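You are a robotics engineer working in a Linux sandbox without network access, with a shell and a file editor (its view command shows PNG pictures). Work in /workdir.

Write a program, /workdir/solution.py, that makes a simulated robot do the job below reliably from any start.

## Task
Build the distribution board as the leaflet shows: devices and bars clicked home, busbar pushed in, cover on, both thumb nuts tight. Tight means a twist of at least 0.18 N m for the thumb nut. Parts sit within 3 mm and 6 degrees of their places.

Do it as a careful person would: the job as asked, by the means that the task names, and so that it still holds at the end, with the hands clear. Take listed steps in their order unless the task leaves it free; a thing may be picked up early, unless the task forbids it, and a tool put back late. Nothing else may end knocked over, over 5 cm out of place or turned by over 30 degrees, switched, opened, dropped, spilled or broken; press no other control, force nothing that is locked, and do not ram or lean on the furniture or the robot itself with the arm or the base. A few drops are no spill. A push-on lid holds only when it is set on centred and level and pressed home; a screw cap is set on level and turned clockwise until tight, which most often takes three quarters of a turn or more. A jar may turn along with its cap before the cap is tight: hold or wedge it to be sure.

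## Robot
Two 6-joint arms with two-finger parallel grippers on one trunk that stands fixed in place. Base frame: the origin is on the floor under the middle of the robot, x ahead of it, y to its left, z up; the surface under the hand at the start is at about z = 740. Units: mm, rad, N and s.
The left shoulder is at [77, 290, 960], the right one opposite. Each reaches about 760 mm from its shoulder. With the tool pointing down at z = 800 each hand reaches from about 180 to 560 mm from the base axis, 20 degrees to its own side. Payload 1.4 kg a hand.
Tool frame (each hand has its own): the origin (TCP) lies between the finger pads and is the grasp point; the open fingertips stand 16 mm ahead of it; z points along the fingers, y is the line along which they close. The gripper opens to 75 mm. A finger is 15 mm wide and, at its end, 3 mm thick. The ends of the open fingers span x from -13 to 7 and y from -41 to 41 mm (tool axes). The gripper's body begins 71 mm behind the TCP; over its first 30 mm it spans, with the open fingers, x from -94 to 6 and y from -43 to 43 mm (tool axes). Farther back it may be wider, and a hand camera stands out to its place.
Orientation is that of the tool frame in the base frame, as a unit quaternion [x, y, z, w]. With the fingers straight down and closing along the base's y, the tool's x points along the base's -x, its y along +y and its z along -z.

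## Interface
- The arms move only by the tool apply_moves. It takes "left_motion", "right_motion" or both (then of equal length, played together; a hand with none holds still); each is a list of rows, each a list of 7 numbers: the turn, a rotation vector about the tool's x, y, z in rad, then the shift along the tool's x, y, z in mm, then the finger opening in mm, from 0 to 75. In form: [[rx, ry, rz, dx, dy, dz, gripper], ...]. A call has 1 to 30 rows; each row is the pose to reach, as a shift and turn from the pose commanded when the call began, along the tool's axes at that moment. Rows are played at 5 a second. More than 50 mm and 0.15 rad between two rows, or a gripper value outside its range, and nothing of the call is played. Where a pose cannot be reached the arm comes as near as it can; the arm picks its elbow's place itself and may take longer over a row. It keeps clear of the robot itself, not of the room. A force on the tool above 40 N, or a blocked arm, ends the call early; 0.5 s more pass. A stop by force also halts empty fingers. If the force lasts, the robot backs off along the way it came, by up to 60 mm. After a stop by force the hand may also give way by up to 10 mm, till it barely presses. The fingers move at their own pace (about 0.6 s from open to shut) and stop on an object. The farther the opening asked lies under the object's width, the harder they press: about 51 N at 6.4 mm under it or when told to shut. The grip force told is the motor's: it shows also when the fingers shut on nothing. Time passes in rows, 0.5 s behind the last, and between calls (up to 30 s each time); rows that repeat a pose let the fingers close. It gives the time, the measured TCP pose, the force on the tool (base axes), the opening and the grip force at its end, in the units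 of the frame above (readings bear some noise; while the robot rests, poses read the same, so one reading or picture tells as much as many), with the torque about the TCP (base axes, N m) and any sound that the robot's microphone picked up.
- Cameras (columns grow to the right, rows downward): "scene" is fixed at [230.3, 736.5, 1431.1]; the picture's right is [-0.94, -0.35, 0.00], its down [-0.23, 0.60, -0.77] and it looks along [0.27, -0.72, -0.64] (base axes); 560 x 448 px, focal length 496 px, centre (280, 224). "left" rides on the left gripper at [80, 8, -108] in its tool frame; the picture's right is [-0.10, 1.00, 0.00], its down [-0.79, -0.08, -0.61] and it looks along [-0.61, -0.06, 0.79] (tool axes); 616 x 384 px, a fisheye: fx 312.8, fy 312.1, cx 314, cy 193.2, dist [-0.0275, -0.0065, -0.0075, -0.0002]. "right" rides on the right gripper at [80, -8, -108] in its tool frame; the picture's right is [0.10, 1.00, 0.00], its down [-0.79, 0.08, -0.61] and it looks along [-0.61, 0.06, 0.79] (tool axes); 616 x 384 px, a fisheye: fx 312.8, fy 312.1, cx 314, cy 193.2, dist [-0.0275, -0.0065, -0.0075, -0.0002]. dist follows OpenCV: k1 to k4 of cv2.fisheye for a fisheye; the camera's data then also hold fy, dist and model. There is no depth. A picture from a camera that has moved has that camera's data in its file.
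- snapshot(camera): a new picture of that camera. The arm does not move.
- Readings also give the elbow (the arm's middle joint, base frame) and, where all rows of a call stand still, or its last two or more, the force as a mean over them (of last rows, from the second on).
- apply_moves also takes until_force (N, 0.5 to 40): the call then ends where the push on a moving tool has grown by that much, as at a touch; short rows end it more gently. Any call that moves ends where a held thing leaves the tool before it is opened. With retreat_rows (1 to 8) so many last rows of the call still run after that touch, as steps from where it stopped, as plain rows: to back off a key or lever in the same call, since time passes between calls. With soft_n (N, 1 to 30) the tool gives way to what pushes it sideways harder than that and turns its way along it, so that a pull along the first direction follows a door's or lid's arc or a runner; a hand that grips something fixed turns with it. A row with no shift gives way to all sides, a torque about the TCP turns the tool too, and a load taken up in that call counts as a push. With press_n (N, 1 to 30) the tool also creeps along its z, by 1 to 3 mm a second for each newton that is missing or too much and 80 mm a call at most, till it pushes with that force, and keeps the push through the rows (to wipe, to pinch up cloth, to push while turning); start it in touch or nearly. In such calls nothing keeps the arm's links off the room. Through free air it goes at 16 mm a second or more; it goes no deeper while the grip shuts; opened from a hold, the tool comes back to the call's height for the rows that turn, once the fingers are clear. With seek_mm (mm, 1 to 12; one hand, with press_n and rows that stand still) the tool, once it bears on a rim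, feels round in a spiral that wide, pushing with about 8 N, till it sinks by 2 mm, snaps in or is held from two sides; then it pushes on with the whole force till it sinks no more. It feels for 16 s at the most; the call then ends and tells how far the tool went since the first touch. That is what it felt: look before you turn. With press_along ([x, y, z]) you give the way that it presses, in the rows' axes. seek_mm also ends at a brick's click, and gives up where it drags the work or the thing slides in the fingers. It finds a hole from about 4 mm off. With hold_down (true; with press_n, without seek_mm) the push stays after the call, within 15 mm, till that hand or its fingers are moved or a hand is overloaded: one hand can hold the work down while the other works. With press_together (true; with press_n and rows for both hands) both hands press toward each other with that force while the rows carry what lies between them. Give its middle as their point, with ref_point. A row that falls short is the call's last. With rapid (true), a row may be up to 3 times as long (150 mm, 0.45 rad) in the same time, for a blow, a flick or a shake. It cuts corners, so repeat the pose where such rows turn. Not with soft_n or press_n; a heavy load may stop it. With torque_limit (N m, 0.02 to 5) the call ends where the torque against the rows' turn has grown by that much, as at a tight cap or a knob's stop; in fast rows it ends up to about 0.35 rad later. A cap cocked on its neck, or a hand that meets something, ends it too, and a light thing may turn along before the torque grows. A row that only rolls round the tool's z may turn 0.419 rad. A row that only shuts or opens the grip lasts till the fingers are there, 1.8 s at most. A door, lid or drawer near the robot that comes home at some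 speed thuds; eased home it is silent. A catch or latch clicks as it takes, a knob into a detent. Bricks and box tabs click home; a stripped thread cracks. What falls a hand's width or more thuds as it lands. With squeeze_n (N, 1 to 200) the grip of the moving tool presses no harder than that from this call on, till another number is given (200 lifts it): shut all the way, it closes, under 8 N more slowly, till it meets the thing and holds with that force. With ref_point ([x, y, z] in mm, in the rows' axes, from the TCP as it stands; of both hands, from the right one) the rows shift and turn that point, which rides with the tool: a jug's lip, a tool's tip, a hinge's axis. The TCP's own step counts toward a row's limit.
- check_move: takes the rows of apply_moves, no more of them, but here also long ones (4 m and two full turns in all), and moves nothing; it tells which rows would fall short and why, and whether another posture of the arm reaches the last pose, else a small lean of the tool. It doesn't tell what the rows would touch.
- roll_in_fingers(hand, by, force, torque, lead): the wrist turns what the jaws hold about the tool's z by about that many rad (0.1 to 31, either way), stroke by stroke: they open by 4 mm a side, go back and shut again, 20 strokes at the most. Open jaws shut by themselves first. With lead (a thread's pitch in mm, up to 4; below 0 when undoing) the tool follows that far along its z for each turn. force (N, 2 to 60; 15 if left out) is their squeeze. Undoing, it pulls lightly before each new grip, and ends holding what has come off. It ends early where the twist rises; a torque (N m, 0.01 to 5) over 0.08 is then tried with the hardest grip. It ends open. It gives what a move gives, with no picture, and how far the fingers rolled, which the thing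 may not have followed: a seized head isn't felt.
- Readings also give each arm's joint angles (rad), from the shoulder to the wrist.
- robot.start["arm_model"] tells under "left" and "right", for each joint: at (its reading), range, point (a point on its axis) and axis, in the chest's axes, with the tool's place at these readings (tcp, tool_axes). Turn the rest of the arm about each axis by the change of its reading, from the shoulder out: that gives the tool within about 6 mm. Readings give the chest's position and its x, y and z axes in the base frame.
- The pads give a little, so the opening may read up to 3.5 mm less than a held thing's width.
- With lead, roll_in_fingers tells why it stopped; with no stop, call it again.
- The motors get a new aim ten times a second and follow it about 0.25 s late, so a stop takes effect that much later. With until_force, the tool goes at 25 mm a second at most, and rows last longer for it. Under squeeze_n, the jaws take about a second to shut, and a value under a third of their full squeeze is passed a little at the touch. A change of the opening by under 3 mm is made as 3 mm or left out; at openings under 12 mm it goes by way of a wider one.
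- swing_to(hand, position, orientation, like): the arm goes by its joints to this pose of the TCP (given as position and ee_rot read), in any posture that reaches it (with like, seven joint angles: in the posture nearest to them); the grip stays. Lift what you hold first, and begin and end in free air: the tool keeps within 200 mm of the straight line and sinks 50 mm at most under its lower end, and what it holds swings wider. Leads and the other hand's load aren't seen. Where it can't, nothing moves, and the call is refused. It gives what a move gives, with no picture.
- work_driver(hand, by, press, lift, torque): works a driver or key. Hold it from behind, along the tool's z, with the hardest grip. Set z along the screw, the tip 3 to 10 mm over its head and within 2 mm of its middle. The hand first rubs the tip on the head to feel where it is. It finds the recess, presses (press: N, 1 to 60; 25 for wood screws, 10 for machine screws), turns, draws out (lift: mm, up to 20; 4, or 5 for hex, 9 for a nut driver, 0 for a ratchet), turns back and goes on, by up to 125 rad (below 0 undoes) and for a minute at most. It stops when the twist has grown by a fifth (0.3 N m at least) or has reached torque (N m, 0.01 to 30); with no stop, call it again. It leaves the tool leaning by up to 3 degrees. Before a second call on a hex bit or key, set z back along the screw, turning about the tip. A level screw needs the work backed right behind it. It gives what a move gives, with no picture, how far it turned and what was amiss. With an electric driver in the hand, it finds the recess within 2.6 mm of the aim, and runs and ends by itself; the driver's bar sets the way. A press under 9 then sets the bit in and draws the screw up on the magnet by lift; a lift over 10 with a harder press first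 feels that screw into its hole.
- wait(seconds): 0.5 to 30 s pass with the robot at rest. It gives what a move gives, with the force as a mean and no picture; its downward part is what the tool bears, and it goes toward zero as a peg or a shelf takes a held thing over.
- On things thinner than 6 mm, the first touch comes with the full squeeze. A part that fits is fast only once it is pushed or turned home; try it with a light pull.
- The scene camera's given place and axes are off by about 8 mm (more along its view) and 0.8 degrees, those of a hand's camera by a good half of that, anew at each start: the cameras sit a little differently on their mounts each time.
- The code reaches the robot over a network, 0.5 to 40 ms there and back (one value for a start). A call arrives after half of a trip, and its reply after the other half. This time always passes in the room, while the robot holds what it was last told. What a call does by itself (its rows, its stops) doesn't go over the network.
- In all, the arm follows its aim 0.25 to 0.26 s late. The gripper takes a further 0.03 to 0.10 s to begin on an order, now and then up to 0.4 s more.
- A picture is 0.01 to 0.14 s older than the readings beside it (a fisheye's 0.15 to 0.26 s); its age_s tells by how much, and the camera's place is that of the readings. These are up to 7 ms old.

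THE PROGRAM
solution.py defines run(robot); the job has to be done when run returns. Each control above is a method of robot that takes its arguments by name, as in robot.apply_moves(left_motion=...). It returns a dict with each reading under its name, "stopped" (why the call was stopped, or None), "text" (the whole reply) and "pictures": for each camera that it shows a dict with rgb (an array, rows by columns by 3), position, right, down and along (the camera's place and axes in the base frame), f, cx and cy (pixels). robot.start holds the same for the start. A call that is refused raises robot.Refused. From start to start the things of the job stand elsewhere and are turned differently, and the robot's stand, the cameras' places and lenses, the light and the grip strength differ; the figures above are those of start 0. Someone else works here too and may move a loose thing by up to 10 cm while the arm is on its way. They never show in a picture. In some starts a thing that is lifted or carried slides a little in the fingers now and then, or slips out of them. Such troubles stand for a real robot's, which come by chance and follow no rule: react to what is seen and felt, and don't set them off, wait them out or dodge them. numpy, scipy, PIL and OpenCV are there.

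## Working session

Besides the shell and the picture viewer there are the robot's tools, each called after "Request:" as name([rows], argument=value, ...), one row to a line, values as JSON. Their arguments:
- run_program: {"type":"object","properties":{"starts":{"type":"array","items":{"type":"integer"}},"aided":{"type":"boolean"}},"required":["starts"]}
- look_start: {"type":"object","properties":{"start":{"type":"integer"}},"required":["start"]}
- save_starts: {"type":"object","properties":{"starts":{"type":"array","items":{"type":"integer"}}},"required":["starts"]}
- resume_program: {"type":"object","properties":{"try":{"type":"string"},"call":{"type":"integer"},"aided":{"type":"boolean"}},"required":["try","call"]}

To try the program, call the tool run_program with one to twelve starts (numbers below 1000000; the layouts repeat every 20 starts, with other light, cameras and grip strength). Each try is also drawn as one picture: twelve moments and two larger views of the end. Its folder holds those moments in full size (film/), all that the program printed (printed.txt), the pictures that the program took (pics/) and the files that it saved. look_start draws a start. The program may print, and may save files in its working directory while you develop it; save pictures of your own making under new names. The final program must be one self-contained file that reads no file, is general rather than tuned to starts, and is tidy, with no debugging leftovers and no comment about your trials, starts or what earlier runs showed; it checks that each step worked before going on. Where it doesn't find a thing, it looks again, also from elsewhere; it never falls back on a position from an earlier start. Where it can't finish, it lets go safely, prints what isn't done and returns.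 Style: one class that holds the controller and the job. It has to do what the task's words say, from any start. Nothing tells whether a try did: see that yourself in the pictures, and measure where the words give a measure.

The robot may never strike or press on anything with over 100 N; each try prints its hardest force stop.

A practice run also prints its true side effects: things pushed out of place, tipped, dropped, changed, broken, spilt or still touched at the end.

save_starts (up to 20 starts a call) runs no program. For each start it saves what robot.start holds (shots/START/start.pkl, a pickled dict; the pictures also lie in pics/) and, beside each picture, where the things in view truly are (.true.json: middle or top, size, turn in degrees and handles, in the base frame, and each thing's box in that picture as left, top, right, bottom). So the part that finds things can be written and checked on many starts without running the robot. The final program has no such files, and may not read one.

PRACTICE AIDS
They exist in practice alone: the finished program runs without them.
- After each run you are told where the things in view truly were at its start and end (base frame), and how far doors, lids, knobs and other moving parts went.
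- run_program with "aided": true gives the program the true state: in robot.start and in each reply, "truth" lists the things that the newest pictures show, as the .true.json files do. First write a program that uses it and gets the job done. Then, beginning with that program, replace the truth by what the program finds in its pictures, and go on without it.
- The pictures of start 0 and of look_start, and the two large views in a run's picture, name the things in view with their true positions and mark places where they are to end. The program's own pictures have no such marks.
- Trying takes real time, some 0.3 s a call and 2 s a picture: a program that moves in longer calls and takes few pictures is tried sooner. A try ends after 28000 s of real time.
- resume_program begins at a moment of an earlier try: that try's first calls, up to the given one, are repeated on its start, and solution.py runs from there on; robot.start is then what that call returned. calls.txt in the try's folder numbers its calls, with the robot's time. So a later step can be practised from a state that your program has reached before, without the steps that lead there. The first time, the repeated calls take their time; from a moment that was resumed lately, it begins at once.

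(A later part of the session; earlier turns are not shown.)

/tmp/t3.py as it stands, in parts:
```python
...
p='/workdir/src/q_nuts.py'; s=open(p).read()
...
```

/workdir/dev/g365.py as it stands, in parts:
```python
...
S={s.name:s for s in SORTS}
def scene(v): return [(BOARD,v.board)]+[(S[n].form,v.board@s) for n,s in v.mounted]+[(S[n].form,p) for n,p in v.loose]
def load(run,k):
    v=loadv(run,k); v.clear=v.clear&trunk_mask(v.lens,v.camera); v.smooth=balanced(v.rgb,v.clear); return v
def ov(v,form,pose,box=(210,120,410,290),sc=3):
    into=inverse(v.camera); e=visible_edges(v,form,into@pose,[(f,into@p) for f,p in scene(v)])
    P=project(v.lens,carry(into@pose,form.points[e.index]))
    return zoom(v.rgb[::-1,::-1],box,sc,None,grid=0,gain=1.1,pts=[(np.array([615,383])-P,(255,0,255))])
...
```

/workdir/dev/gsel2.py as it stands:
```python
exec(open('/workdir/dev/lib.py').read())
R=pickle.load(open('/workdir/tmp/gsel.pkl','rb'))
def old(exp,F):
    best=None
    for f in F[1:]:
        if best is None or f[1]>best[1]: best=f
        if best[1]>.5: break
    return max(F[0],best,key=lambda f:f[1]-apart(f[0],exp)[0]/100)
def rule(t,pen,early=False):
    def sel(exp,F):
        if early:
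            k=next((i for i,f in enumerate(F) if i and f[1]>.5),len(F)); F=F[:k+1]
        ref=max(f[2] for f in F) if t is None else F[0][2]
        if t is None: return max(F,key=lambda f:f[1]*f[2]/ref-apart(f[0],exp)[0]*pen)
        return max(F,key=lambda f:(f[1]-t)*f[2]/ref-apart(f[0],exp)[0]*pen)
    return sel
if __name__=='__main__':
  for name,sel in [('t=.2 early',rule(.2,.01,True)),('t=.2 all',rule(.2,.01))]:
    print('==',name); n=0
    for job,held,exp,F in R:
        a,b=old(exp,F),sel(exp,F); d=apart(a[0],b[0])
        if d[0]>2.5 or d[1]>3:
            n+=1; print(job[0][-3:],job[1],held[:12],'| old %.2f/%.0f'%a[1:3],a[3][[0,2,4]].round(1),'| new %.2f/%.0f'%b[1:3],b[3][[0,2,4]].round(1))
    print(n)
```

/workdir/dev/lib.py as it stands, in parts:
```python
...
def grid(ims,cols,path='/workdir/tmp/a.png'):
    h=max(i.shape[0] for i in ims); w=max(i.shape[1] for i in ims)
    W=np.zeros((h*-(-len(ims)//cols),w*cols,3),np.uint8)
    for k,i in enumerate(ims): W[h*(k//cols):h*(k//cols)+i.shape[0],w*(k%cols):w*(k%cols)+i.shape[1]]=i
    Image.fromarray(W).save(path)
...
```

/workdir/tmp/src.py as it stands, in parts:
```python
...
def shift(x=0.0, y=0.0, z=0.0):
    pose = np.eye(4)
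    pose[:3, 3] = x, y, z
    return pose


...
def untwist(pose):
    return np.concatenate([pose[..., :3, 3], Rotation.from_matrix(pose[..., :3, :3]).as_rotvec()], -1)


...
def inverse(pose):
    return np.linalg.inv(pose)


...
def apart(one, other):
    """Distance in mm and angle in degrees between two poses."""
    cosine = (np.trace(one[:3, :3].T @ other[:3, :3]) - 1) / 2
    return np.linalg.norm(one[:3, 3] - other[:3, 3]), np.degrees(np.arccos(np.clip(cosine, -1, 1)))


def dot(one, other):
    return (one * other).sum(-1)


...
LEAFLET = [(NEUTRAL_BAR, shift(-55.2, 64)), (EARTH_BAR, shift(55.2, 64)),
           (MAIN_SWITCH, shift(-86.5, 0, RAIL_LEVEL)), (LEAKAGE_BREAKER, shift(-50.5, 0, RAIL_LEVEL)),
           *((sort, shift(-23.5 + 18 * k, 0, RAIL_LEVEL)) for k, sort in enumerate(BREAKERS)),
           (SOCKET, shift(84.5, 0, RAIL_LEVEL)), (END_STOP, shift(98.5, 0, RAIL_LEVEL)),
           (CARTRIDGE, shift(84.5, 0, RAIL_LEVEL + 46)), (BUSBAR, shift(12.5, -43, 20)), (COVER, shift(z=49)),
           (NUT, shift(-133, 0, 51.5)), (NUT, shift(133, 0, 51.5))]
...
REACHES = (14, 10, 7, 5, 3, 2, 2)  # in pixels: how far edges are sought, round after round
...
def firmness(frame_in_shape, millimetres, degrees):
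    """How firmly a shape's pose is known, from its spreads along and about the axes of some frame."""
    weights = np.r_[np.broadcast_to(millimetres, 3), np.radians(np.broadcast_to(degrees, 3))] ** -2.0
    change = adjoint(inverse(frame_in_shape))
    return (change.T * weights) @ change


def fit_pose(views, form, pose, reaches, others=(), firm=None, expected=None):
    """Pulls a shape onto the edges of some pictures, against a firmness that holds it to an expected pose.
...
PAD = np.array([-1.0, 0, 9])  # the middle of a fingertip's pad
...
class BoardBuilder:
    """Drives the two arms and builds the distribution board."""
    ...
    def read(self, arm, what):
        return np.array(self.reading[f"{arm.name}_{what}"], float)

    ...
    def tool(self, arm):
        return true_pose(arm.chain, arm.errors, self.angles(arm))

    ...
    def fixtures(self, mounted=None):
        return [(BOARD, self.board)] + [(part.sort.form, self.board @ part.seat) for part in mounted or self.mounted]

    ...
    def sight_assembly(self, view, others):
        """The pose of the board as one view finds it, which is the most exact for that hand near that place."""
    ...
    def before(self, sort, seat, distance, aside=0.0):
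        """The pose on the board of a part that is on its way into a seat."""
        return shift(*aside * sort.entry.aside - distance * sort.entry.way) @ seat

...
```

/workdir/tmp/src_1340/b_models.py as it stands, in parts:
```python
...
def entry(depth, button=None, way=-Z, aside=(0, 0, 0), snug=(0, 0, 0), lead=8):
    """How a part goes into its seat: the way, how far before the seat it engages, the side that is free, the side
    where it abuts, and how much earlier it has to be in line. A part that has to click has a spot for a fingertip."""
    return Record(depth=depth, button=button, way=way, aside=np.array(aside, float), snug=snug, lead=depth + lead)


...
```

View /workdir/tmp/b.png

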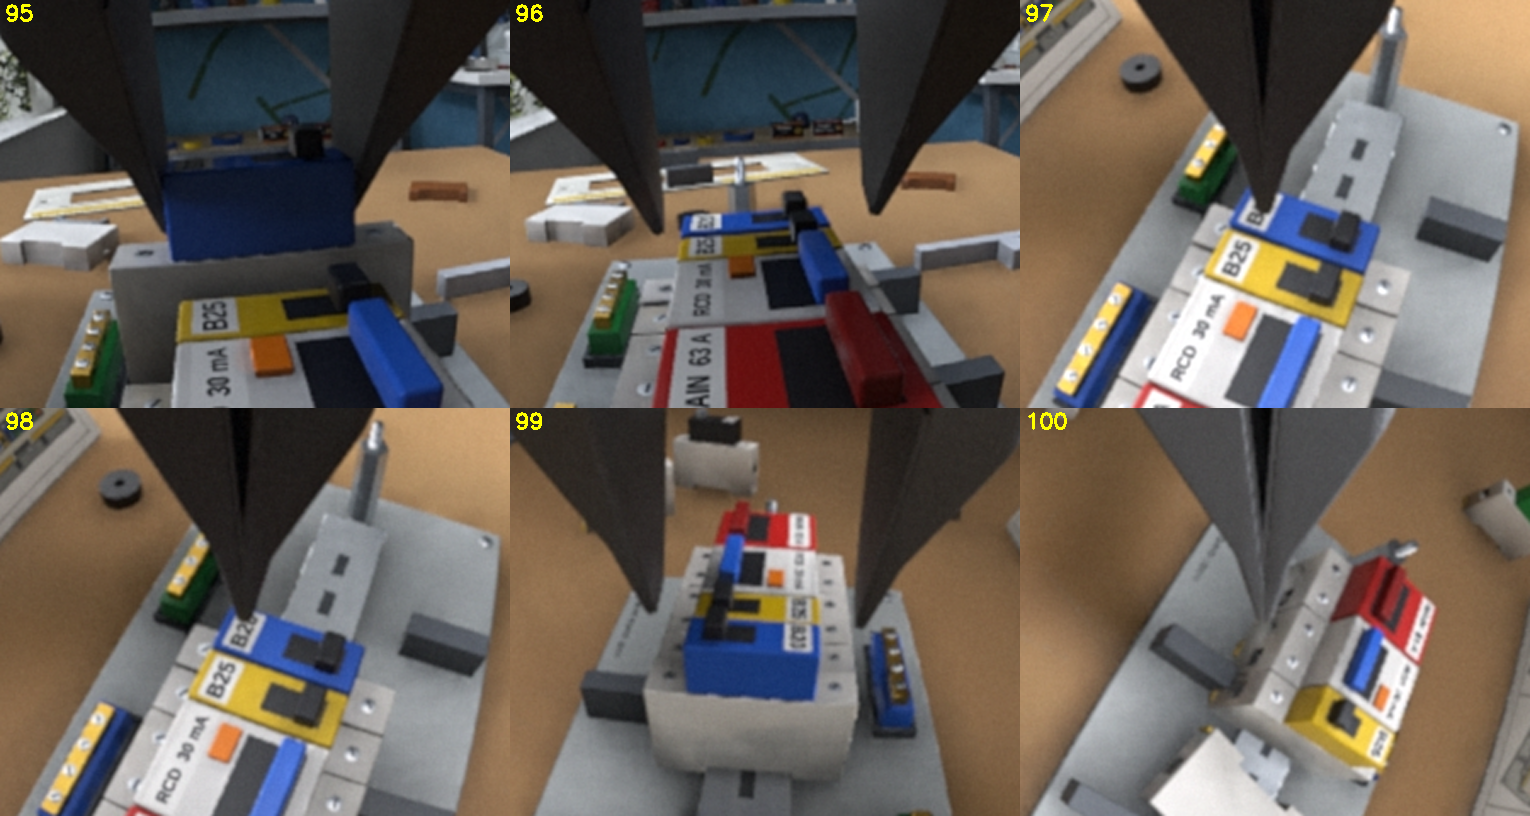

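```bash
cd /workdir && cat > dev/gsel3.py <<'EOF'
exec(open('/workdir/dev/gsel2.py').read().split("if __name__")[0])
def rule2(p,pen,stop):
    def sel(exp,F):
        m=lambda f:f[1]*min(1,f[2]/F[0][2])**p-apart(f[0],exp)[0]*pen
        k=next((i for i,f in enumerate(F) if i and m(f)>stop),len(F))
        return max(F[:k+1],key=m)
    return sel
for name,sel in [('sqrt',rule2(.5,.01,.48))]:
    print('==',name); n=0
    for job,held,exp,F in R:
        a,b=old(exp,F),sel(exp,F); d=apart(a[0],b[0])
        if d[0]>2.5 or d[1]>3:
            n+=1; print(job[0][-3:],job[1],held[:12],'| old %.2f/%.0f'%a[1:3],a[3][[0,2,4]].round(1),'| new %.2f/%.0f'%b[1:3],b[3][[0,2,4]].round(1))
    print(n)
print('large corrections under the new rule')
for job,held,exp,F in R:
    b=sel(exp,F)
    if apart(b[0],exp)[0]>6 or abs(b[3][4])>6: print(job[0][-3:],job[1],held[:12],'near %.2f/%.0f'%F[0][1:3],'| %.2f/%.0f'%b[1:3],b[3][[0,2,4]].round(1))
EOF
python dev/gsel3.py
```

```text
== sqrt
301 38 neutral bar | old 0.43/116 [-2.8  0.7  7.4] | new 0.42/86 [ 0.1  0.2 -1.4]
318 50 earth bar | old 0.48/85 [ 1.6 -1.4 -6.5] | new 0.47/126 [ 3.2 -5.2 -1.2]
339 80 yellow break | old 0.38/64 [ 1.2  3.7 -1.7] | new 0.36/74 [-0.9  0.9  2.2]
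361 116 busbar | old 0.60/132 [ 1.1  1.1 -1.5] | new 0.60/156 [ 2.1 -1.5 -0.2]
362 100 green breake | old 0.45/72 [ 2.9 -2.5 -7.6] | new 0.43/76 [ 0.4 -0.4 -1.1]
365 134 arrester soc | old 0.38/82 [ 2.8  1.2 -7.3] | new 0.36/143 [ 1.6  0.9 -0.5]
366 113 end stop | old 0.47/66 [ 5.3 -1.2 -7. ] | new 0.44/68 [ 0.9 -1.2 -0.5]
370 86 black breake | old 0.48/90 [ 0.4 -2.  -3.3] | new 0.46/92 [ 0.5 -0.3 -0.2]
8
large corrections under the new rule
303 44 neutral bar near 0.37/120 | 0.39/117 [ 1.1 -0.  -8.6]
304 132 arrester soc near 0.35/158 | 0.44/181 [ 2.7 -6.9  5.3]
306 52 earth bar near 0.64/132 | 0.64/132 [ 2.3 -5.6 -0.4]
307 45 neutral bar near 0.73/128 | 0.73/128 [ 3.8 -5.6 -1. ]
307 97 blue breaker near 0.23/200 | 0.69/202 [-1.6 -0.3  8.4]
310 100 black breake near 0.63/156 | 0.63/156 [ 2.  -3.3 -6.4]
311 53 neutral bar near 0.62/92 | 0.62/92 [ 2.2 -1.3 -9.1]
312 211 thumb nut near 0.01/32 | 0.23/36 [-5.8 -3.6  1.3]
313 49 earth bar near 0.69/131 | 0.69/131 [ 4.  -5.8 -0.2]
315 55 earth bar near 0.26/114 | 0.61/132 [ -2.2 -10.3  -0. ]
315 58 earth bar near 0.70/133 | 0.70/132 [ 4.2 -5.1 -1. ]
318 50 earth bar near 0.47/126 | 0.47/126 [ 3.2 -5.2 -1.2]
336 108 earth leakag near 0.07/209 | 0.18/203 [ 1.9 -1.7 -6.6]
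338 70 earth bar near 0.40/116 | 0.40/116 [-0.6 -0.2  6.9]
338 71 earth bar near 0.32/110 | 0.52/94 [-3.2 -1.4  6.7]
338 72 earth bar near 0.38/120 | 0.51/92 [-1.4  0.7  6.6]
338 75 earth bar near 0.28/120 | 0.33/118 [-4.  -1.5 20.2]
338 81 earth bar near 0.26/118 | 0.40/109 [3.5 5.8 5.5]
338 82 earth bar near 0.25/110 | 0.37/112 [-8.3 -2.5 19.6]
338 87 earth bar near 0.34/89 | 0.40/124 [-5.7 -5.5 10.6]
338 88 earth bar near 0.39/122 | 0.40/121 [-2.1  0.2  9. ]
341 38 neutral bar near 0.46/121 | 0.46/121 [-2.3  1.   7. ]
351 155 thumb nut near 0.06/48 | 0.30/39 [4.9 3.1 1. ]
351 157 thumb nut near 0.08/46 | 0.43/38 [4.  4.4 0.3]
352 54 neutral bar near 0.75/132 | 0.75/132 [ 3.4 -5.2  0.5]
355 57 earth bar near 0.70/132 | 0.70/132 [ 2.9 -6.2 -0.7]
360 50 green breake near 0.23/204 | 0.56/214 [-4.1 -5.6  1. ]
360 68 main switch near 0.23/154 | 0.59/164 [ 6.7 -9.1 -0.6]
360 90 yellow break near 0.83/192 | 0.83/192 [-1.1 -0.5  9.2]
363 42 neutral bar near 0.71/128 | 0.71/128 [ 3.1 -5.3 -0.9]
365 138 arrester soc near 0.14/209 | 0.30/202 [-8.2  1.8 -2. ]
369 83 green breake near 0.28/127 | 0.51/150 [-3.3 -4.5  2.8]
369 90 black breake near 0.59/167 | 0.59/166 [ 1.6 -3.  -6.1]
369 97 arrester soc near 0.35/185 | 0.69/178 [ -0.5 -10.5   0.8]
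369 111 busbar near 0.33/159 | 0.43/166 [-7.6  5.9 15.9]
369 112 busbar near 0.57/144 | 0.57/144 [  7.6  -0.7 -16.6]
```

```bash
cd /workdir && cat > dev/gview.py <<'EOF'
exec(open('/workdir/dev/g365.py').read().split("if __name__")[0])
R=pickle.load(open('/workdir/tmp/gsel.pkl','rb')); ims=[]
for a in sys.argv[1:]:
    s,k=a.split('/')
    job,held,exp,F=next(r for r in R if r[0][0].endswith(s) and r[0][1]==int(k)); v=load(*job)
    print(a,held); [print('   %.2f/%.0f'%f[1:3],f[3][[0,2,4]].round(1),'%.1f'%apart(f[0],exp)[0]) for f in F]
    for P in (exp,F[0][0],max(F,key=lambda f:f[1])[0]): ims.append(ov(v,S[held].form,P,(160,90,460,310),2))
grid(ims,3)
EOF
python dev/gview.py 336/108 369/111; grep -n -A3 "view 108 " runs/047_start336/log.txt | cut -c1-140
```

```text
336/108 earth leakage breaker
   0.07/209 [-0.3 -0.  -0.6] 0.8
   0.14/194 [-2.6  2.9 -2.3] 6.1
   0.11/195 [-1.   0.7 -1.3] 2.8
   0.13/207 [-4.3  4.   3.1] 5.6
   0.18/203 [ 1.9 -1.7 -6.6] 6.4
   0.09/208 [ 0.5 -3.9  6.4] 10.6
   0.15/202 [-2.3  2.7 -4.3] 7.5
   0.07/214 [-1.2 -5.7 15.2] 22.3
   0.06/130 [  4.7   7.6 -16.3] 26.2
369/111 busbar
   0.33/159 [ 1.1 -0.6  1.4] 1.9
   0.36/160 [ 1.4 -0.8  1.1] 2.1
   0.43/166 [-7.6  5.9 15.9] 6.0
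   0.29/136 [-4.9  8.9  3.6] 9.6
   0.43/166 [-7.5  5.8 15.9] 5.9
   0.43/166 [-7.5  5.8 15.9] 5.9
   0.36/160 [ 1.3 -0.9  1.3] 2.1
   0.44/165 [-7.7  6.4 15.8] 6.5
   0.33/141 [ 1.9 -0.4 -0.3] 1.7
938:829.5   #604 view 108 left
939-829.5 grip 0.18 203.00 [ 1.92  0.04 -1.71  0.18 -6.6   0.24]
940-831.3   #605 l 4 rows [ 278.8 -246.9  789.1] err [-2.1  3.7 -2.2] F [ 0.7 -0.9  0.7] w 46.70 g 54.50  
941-831.3 servo [-2.64  4.11 -0.42] [ 0.3  -1.58 -0.21]
```

View /workdir/tmp/a.png

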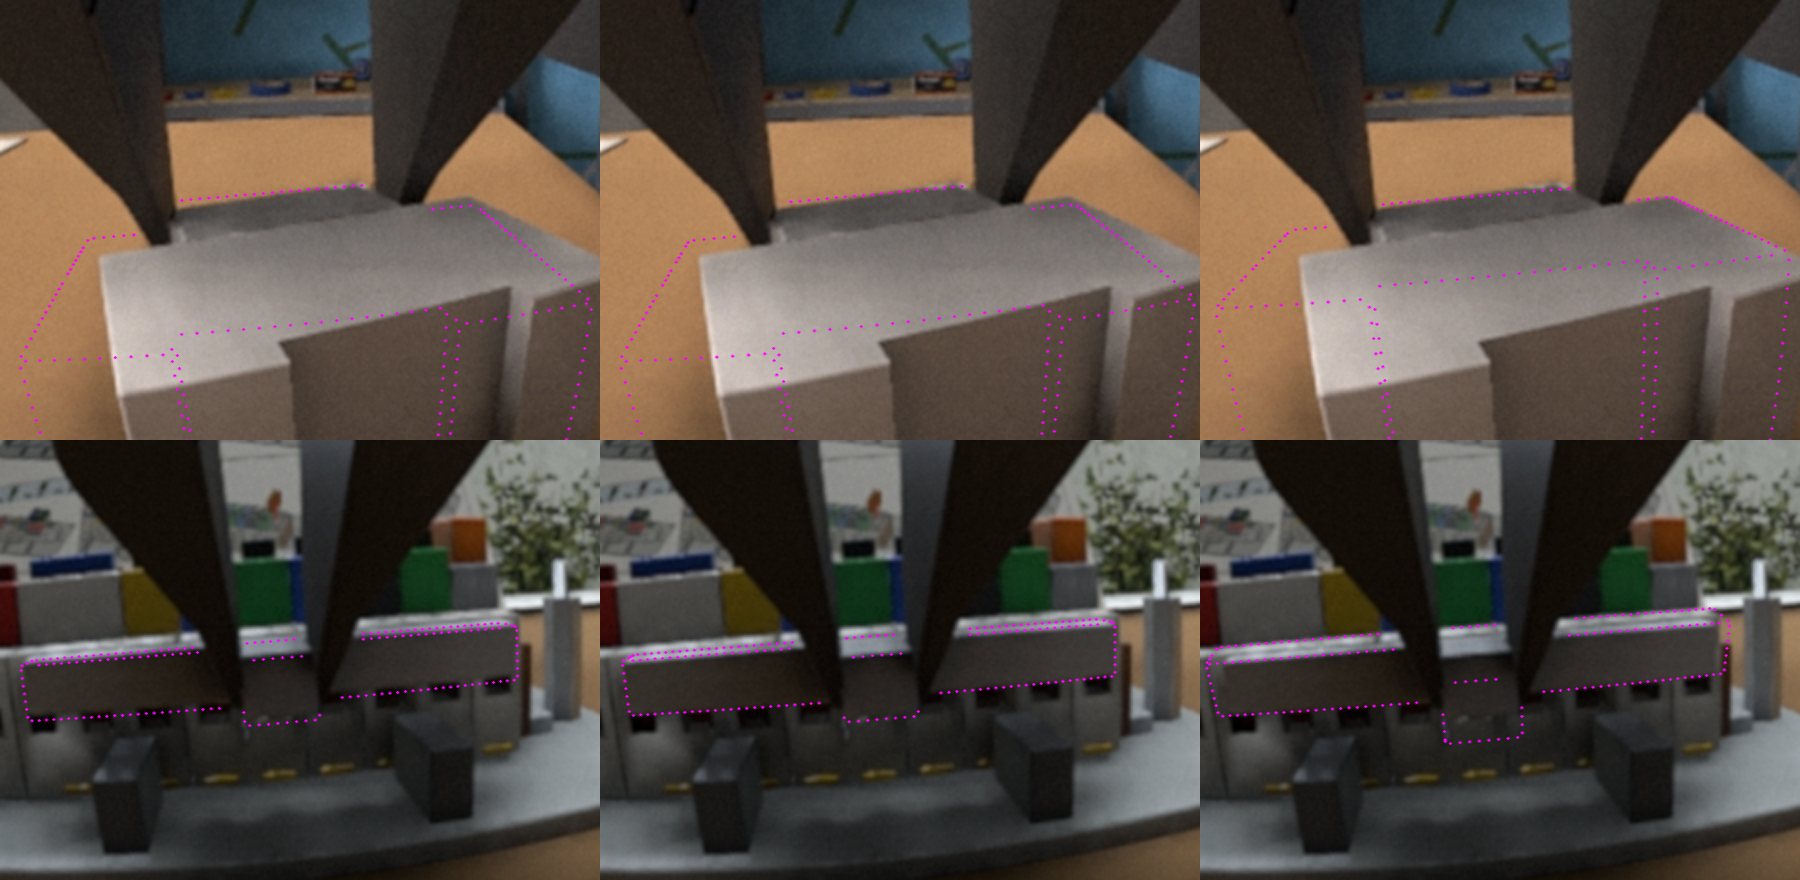

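```bash
cd /workdir && cat > dev/gsel4.py <<'EOF'
exec(open('/workdir/dev/gsel2.py').read().split("if __name__")[0])
exec(open('/workdir/dev/g365.py').read().split("if __name__")[0].split("\n",1)[1])
def merit(f,exp,ref): return f[1]*min(1,f[2]/ref)**.5-np.dot(apart(f[0],exp),(.01,.005))
def pick(exp,F,stop=.45):
    m=lambda f:merit(f,exp,F[0][2])
    k=next((i for i,f in enumerate(F) if i and m(f)>stop),len(F))
    return max(F[:k+1],key=m),k<len(F)
n=0;slow=0
for job,held,exp,F in R:
    a=old(exp,F); b,early=pick(exp,F); c=b
    if not early:
        slow+=1
        v=load(*job); firm=firmness(v.grip@shift(*PAD),(4,.4,4),(1,6,1)); G=list(F)
        for s in (shift(6,0,8),shift(-6,0,8),shift(z=11)):
            f=fit_pose([v],S[held].form,v.tool@shift(*PAD)@s@shift(*-PAD)@inverse(v.grip),REACHES,scene(v),firm,exp)
            G.append((f.pose,f.score,f.count,untwist(inverse(v.grip)@inverse(f.pose)@v.tool)*[1,1,1,57,57,57]))
        c,_=pick(exp,G)
    far=lambda p,q:np.greater(apart(p[0],q[0]),(2.5,3)).any()
    if far(a,b) or far(b,c):
        print(job[0][-3:],job[1],held[:12],*['| %.2f/%.0f %s'%(f[1],f[2],f[3][[0,2,4]].round(1)) for f in ((a,b,c) if far(b,c) else (a,b))])
print(slow,'slow')
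EOF
OMP_NUM_THREADS=1 python dev/gsel4.py
```

```text
301 38 neutral bar | 0.43/116 [-2.8  0.7  7.4] | 0.42/86 [ 0.1  0.2 -1.4]
304 132 arrester soc | 0.44/181 [ 2.7 -6.9  5.3] | 0.35/158 [ 1.1 -2.7  1.7]
308 96 end stop | 0.58/78 [-0.4  1.9  4.8] | 0.55/76 [0.3 0.6 0.1]
310 99 black breake | 0.48/147 [-0.3  2.1  4.3] | 0.48/147 [-0.3  2.1  4.3] | 0.52/152 [ 1.5 -1.5 -2.2]
312 269 thumb nut | 0.29/34 [ 1.9 -0.7 -2.6] | 0.28/35 [ 0.7 -0.5  0.6]
318 50 earth bar | 0.48/85 [ 1.6 -1.4 -6.5] | 0.47/126 [ 3.2 -5.2 -1.2]
320 127 thumb nut | 0.45/36 [-1.6  2.2  2.2] | 0.43/38 [-0.5  0.2 -1.1]
338 75 earth bar | 0.33/118 [-3.9 -1.9 20.2] | 0.28/120 [-1.4 -0.7 -4.6]
338 82 earth bar | 0.37/112 [-8.3 -2.5 19.6] | 0.25/110 [ 0.  -0.1  0.9]
338 87 earth bar | 0.40/124 [-5.7 -5.5 10.6] | 0.34/89 [ 0.5 -0.8  2.2]
339 80 yellow break | 0.38/64 [ 1.2  3.7 -1.7] | 0.36/74 [-0.9  0.9  2.2]
361 116 busbar | 0.60/132 [ 1.1  1.1 -1.5] | 0.60/156 [ 2.1 -1.5 -0.2]
362 100 green breake | 0.45/72 [ 2.9 -2.5 -7.6] | 0.43/76 [ 0.4 -0.4 -1.1]
365 134 arrester soc | 0.38/82 [ 2.8  1.2 -7.3] | 0.36/143 [ 1.6  0.9 -0.5]
366 113 end stop | 0.47/66 [ 5.3 -1.2 -7. ] | 0.44/68 [ 0.9 -1.2 -0.5]
369 111 busbar | 0.44/165 [-7.7  6.4 15.8] | 0.36/160 [ 1.4 -0.8  1.1] | 0.45/165 [-1.  -1.2  6.3]
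370 86 black breake | 0.48/90 [ 0.4 -2.  -3.3] | 0.46/92 [ 0.5 -0.3 -0.2]
206 slow
```

```bash
cd /workdir && cat > dev/insp.py <<'EOF'
exec(open('/workdir/dev/g365.py').read().split("if __name__")[0])
B=BoardBuilder.__new__(BoardBuilder); BoardBuilder.log=lambda *a:None
def setup(v):
    B.board=v.board; B.mounted=[Record(sort=S[n],seat=s) for n,s in v.mounted]; B.loose=[Record(sort=S[n],pose=p) for n,p in v.loose]
def insp(run,k):
    v=load(run,k); setup(v); sort,seat=LEAFLET[len(B.mounted)]
    board=B.sight_assembly(v,[(sort.form,B.board@seat)])
    others=[(f,board@inverse(B.board)@p) for f,p in B.fixtures()]; out=[]
    for d,a in ((0,0),(5,0),(sort.entry.depth,0),(0,6),(0,12)):
        s0=board@seat; f=fit_pose([v],sort.form,board@B.before(sort,seat,d,a),REACHES,others,firmness(np.eye(4),4,3),s0)
        out.append((f.score,f.count,untwist(inverse(s0)@f.pose)*[1,1,1,57,57,57]))
    return sort.name,out
if __name__=='__main__':
    n,o=insp('048_start365',136)
    for r in o: print(n,'%.2f/%.0f'%r[:2],r[2])
    # all inspections that decided something (no click before them)
    rows=[]
    for run in ('039','040','047','048'):
      for d in sorted(glob.glob('/workdir/runs/%s_*'%run)):
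        for l in open(d+'/log.txt'):
            w=l.split()
            if len(w)>3 and w[2]=='view': view=int(w[3])
            elif w[1]=='ENTERED': clicked=w[3]=='True'
            elif w[1]=='INSPECT':
                m=re.match(r'\S+ INSPECT (.*?) ([\d.]+) ([\d.]+) \[(.*)\]',l); rows.append((os.path.basename(d),view,m.group(1),clicked,float(m.group(2)),float(m.group(3)),np.array(m.group(4).split(),float)))
    for n in S:
        for c in (True,False):
            r=[e for e in rows if e[2]==n and e[3]==c]
            if r: print('%-22s clicked %d n %3d score min/p5/p50 %.2f %.2f %.2f  off p95/max %.1f %.1f'%(n,c,len(r),*np.percentile([e[4] for e in r],[0,5,50]),*np.percentile([np.linalg.norm(e[6][:3]) for e in r],[95,100])))
    for e in rows:
        if not e[3] and (e[4]<.35 or np.linalg.norm(e[6][:3])>2.6): print(e)
EOF
OMP_NUM_THREADS=1 python dev/insp.py
```

```text
arrester socket 0.12/111 [-4.24  1.26  0.39 -0.62 -1.53  0.35]
arrester socket 0.12/108 [-4.24  1.06  0.31 -0.47 -1.53  0.36]
arrester socket 0.12/108 [-4.24  1.06  0.31 -0.47 -1.53  0.36]
arrester socket 0.19/122 [ 4.86  0.26 -0.35 -0.38  3.31 -0.53]
arrester socket 0.33/118 [ 7.54  0.37 -1.31 -0.19  2.4  -0.78]
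neutral bar            clicked 0 n  49 score min/p5/p50 0.30 0.48 0.58  off p95/max 1.9 3.3
earth bar              clicked 1 n   5 score min/p5/p50 0.43 0.45 0.62  off p95/max 3.4 3.5
earth bar              clicked 0 n  47 score min/p5/p50 0.30 0.49 0.68  off p95/max 3.0 4.0
main switch            clicked 1 n  45 score min/p5/p50 0.52 0.55 0.63  off p95/max 1.6 1.9
main switch            clicked 0 n   3 score min/p5/p50 0.57 0.57 0.57  off p95/max 1.9 1.9
earth leakage breaker  clicked 1 n  48 score min/p5/p50 0.31 0.45 0.61  off p95/max 1.6 1.7
earth leakage breaker  clicked 0 n   2 score min/p5/p50 0.55 0.55 0.57  off p95/max 1.6 1.7
yellow breaker         clicked 1 n  48 score min/p5/p50 0.50 0.51 0.67  off p95/max 1.1 1.2
yellow breaker         clicked 0 n   1 score min/p5/p50 0.54 0.54 0.54  off p95/max 2.9 2.9
blue breaker           clicked 1 n  96 score min/p5/p50 0.52 0.57 0.66  off p95/max 1.1 1.5
blue breaker           clicked 0 n   4 score min/p5/p50 0.55 0.55 0.58  off p95/max 2.9 2.9
green breaker          clicked 1 n  96 score min/p5/p50 0.54 0.55 0.64  off p95/max 1.5 2.2
green breaker          clicked 0 n   2 score min/p5/p50 0.65 0.65 0.68  off p95/max 1.5 1.5
black breaker          clicked 1 n  48 score min/p5/p50 0.47 0.53 0.64  off p95/max 1.9 2.2
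arrester socket        clicked 1 n  48 score min/p5/p50 0.40 0.44 0.53  off p95/max 2.8 3.0
arrester socket        clicked 0 n   1 score min/p5/p50 0.12 0.12 0.12  off p95/max 4.4 4.4
end stop               clicked 1 n  48 score min/p5/p50 0.00 0.51 0.65  off p95/max 1.3 1.4
arrester cartridge     clicked 1 n  39 score min/p5/p50 0.47 0.51 0.62  off p95/max 2.5 2.9
arrester cartridge     clicked 0 n  10 score min/p5/p50 0.45 0.50 0.64  off p95/max 3.1 3.4
busbar                 clicked 0 n  48 score min/p5/p50 0.47 0.50 0.59  off p95/max 2.4 2.7
cover                  clicked 0 n  48 score min/p5/p50 0.41 0.42 0.47  off p95/max 1.8 2.1
('039_start303', 45, 'neutral bar', False, 0.3, 116.5, array([-0.23, -1.51,  2.92,  0.39,  0.07,  0.22]))
('040_start315', 61, 'earth bar', False, 0.78, 110.0, array([ 0.78,  0.12,  2.88,  1.79, -0.53,  0.02]))
('040_start319', 133, 'arrester cartridge', False, 0.61, 72.5, array([ 0.37, -0.47,  3.37, -0.56,  0.49, -0.09]))
('040_start321', 96, 'yellow breaker', False, 0.54, 89.0, array([ 2.9 ,  0.24, -0.01,  0.24,  0.69, -0.49]))
('040_start321', 104, 'blue breaker', False, 0.55, 92.0, array([ 2.78,  0.04,  0.45, -0.02,  0.29, -0.32]))
('040_start322', 62, 'earth bar', False, 0.3, 114.5, array([-0.23,  0.44, -1.01, -0.08, -0.3 , -0.15]))
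('040_start322', 128, 'busbar', False, 0.64, 124.0, array([-0.94,  2.51, -0.37,  0.32,  0.34,  1.3 ]))
('040_start323', 55, 'earth bar', False, 0.68, 130.0, array([-0.86,  0.6 ,  3.88,  1.12,  0.63, -0.16]))
('047_start336', 97, 'earth bar', False, 0.69, 132.0, array([-0.82, -0.51,  3.62, -1.59,  0.2 , -0.04]))
('047_start339', 86, 'blue breaker', False, 0.64, 103.0, array([ 2.66, -0.1 ,  1.19,  0.11,  0.1 , -0.03]))
('047_start342', 62, 'earth bar', False, 0.74, 120.0, array([-0.42, -0.16,  3.02, -0.13,  0.45, -0.16]))
('047_start351', 143, 'arrester cartridge', False, 0.67, 79.5, array([ 0.52, -0.32,  2.62, -0.97,  1.01, -0.03]))
('048_start365', 136, 'arrester socket', False, 0.12, 107.5, array([-4.24,  1.06,  0.31, -0.47, -1.53,  0.36]))
('048_start366', 55, 'earth bar', False, 0.71, 101.0, array([ 1.25, -0.26,  2.6 , -0.57,  0.32, -0.21]))
('048_start369', 75, 'blue breaker', False, 0.58, 98.5, array([ 2.49, -0.74, -0.62, -0.33,  1.14, -0.38]))
```

```bash
cd /workdir && for a in 040_start321:96 040_start321:104 047_start339:86 048_start369:75; do r=${a%:*}; v=${a#*:}; echo "== $a"; n=$(grep -n "view $v " runs/$r/log.txt | cut -d: -f1); sed -n "$((n-45)),$((n+150))p" runs/$r/log.txt | grep -E "PLAN|grip|SHORT|ENTERED|INSPECT|PRESS|heard|aim |refit" | sed -E 's/ +/ /g; s/real.*//; s/#.*heard/heard/' | cut -c1-100 | head -14; done
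```

```text
== 040_start321:96
713.3 grip 0.51 139.00 [ 2.95 0.09 -1.38 0.32 -3.92 0.24]
723.8 SHORT -1.03 2.69 False
729.4 SHORT 0.56 0.81 False
729.4 ENTERED True False
733.2 INSPECT yellow breaker 0.54 89.00 [ 2.9 0.24 -0.01 0.24 0.69 -0.49]
733.2 PRESS 0.53 ('right', array([ 0.06, 0.06, -1. ]))
755.2 PRESS 0.53 ('right', array([ 0.06, 0.06, -1. ]))
769.3 PLAN yellow breaker right 1.58 w 44.60 lean 20.70 20.00 skew 0 at [491. -20. 787.] seat 
776.1 refit yellow breaker 0.56 0.04 199.00 [-1.14 0.38 -0.29] 0.87
776.1 aim 0.30 0.87 1.49
785.8 grip 0.57 149.50 [-0.19 -0.13 0.85 -0.05 -0.35 0.1 ]
797.8 SHORT 0.02 3.88 False
799.7 heard: snap
800.9 SHORT -1.16 1.28 True
== 040_start321:104
827.7 grip 0.52 135.50 [ 1.97 0.14 -0.78 0.54 -4.32 0.01]
839.0 SHORT -1.32 2.56 False
845.1 SHORT 0.18 0.77 False
845.1 ENTERED True False
849.1 INSPECT blue breaker 0.55 92.00 [ 2.78 0.04 0.45 -0.02 0.29 -0.32]
849.1 PRESS 0.51 ('right', array([ 0.04, 0.08, -1. ]))
869.2 PRESS 0.51 ('right', array([ 0.04, 0.08, -1. ]))
882.8 PLAN blue breaker right 1.56 w 44.60 lean 20.29 20.00 skew 0 at [491. -38. 788.] seat 
890.5 refit blue breaker 0.61 0.08 198.50 [-0.58 -0.62 -0.25] 0.57
890.5 aim 0.24 0.87 1.06
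901.4 grip 0.58 151.50 [-0.32 -0.06 0.89 0.48 -0.11 0. ]
913.7 SHORT 0.71 2.67 False
915.3 heard: snap
916.6 SHORT 0.58 0.71 True
== 047_start339:86
738.2 SHORT -0.31 2.04 False
744.0 SHORT 0.42 0.69 False
744.0 ENTERED True False
748.8 INSPECT blue breaker 0.64 103.00 [ 2.66 -0.1 1.19 0.11 0.1 -0.03]
748.8 PRESS 0.79 ('right', array([ 0.17, 0.04, -0.98]))
768.4 PRESS 0.79 ('right', array([ 0.17, 0.04, -0.98]))
780.3 PLAN blue breaker right 1.76 w 44.60 lean 25.10 25.00 skew 0 at [504. -27. 789.] seat 
784.4 refit blue breaker 0.68 0.03 188.50 [ 0.82 -0.15 0.52] 0.50
784.4 aim 0.24 1.03 0.83
796.8 grip 0.61 154.00 [ 0.54 -0.08 0.4 -0.42 -0.47 0.05]
808.5 SHORT 0.53 2.62 False
810.4 heard: snap
811.5 SHORT 0.14 1.24 True
811.5 ENTERED True True
== 048_start369:75
644.7 SHORT -1.45 3.19 False
650.3 SHORT -0.62 0.53 False
650.3 ENTERED True False
654.4 INSPECT blue breaker 0.58 98.50 [ 2.49 -0.74 -0.62 -0.33 1.14 -0.38]
654.4 PRESS 0.58 ('right', array([ 0.08, 0.04, -1. ]))
674.0 PRESS 0.58 ('right', array([ 0.08, 0.04, -1. ]))
687.3 PLAN blue breaker right 1.62 w 44.60 lean 21.15 20.00 skew 0 at [497. -27. 787.] seat 
691.3 refit blue breaker 0.51 0.06 190.50 [ 0.96 -0.79 1.84] 1.63
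691.3 aim 0.29 0.89 2.29
703.4 grip 0.50 145.50 [ 1.4 -0.04 0.69 -0.05 -0.33 0.37]
714.1 SHORT 0.33 2.63 False
716.6 heard: snap
717.9 SHORT 0.12 0.45 True
717.9 ENTERED True True
```

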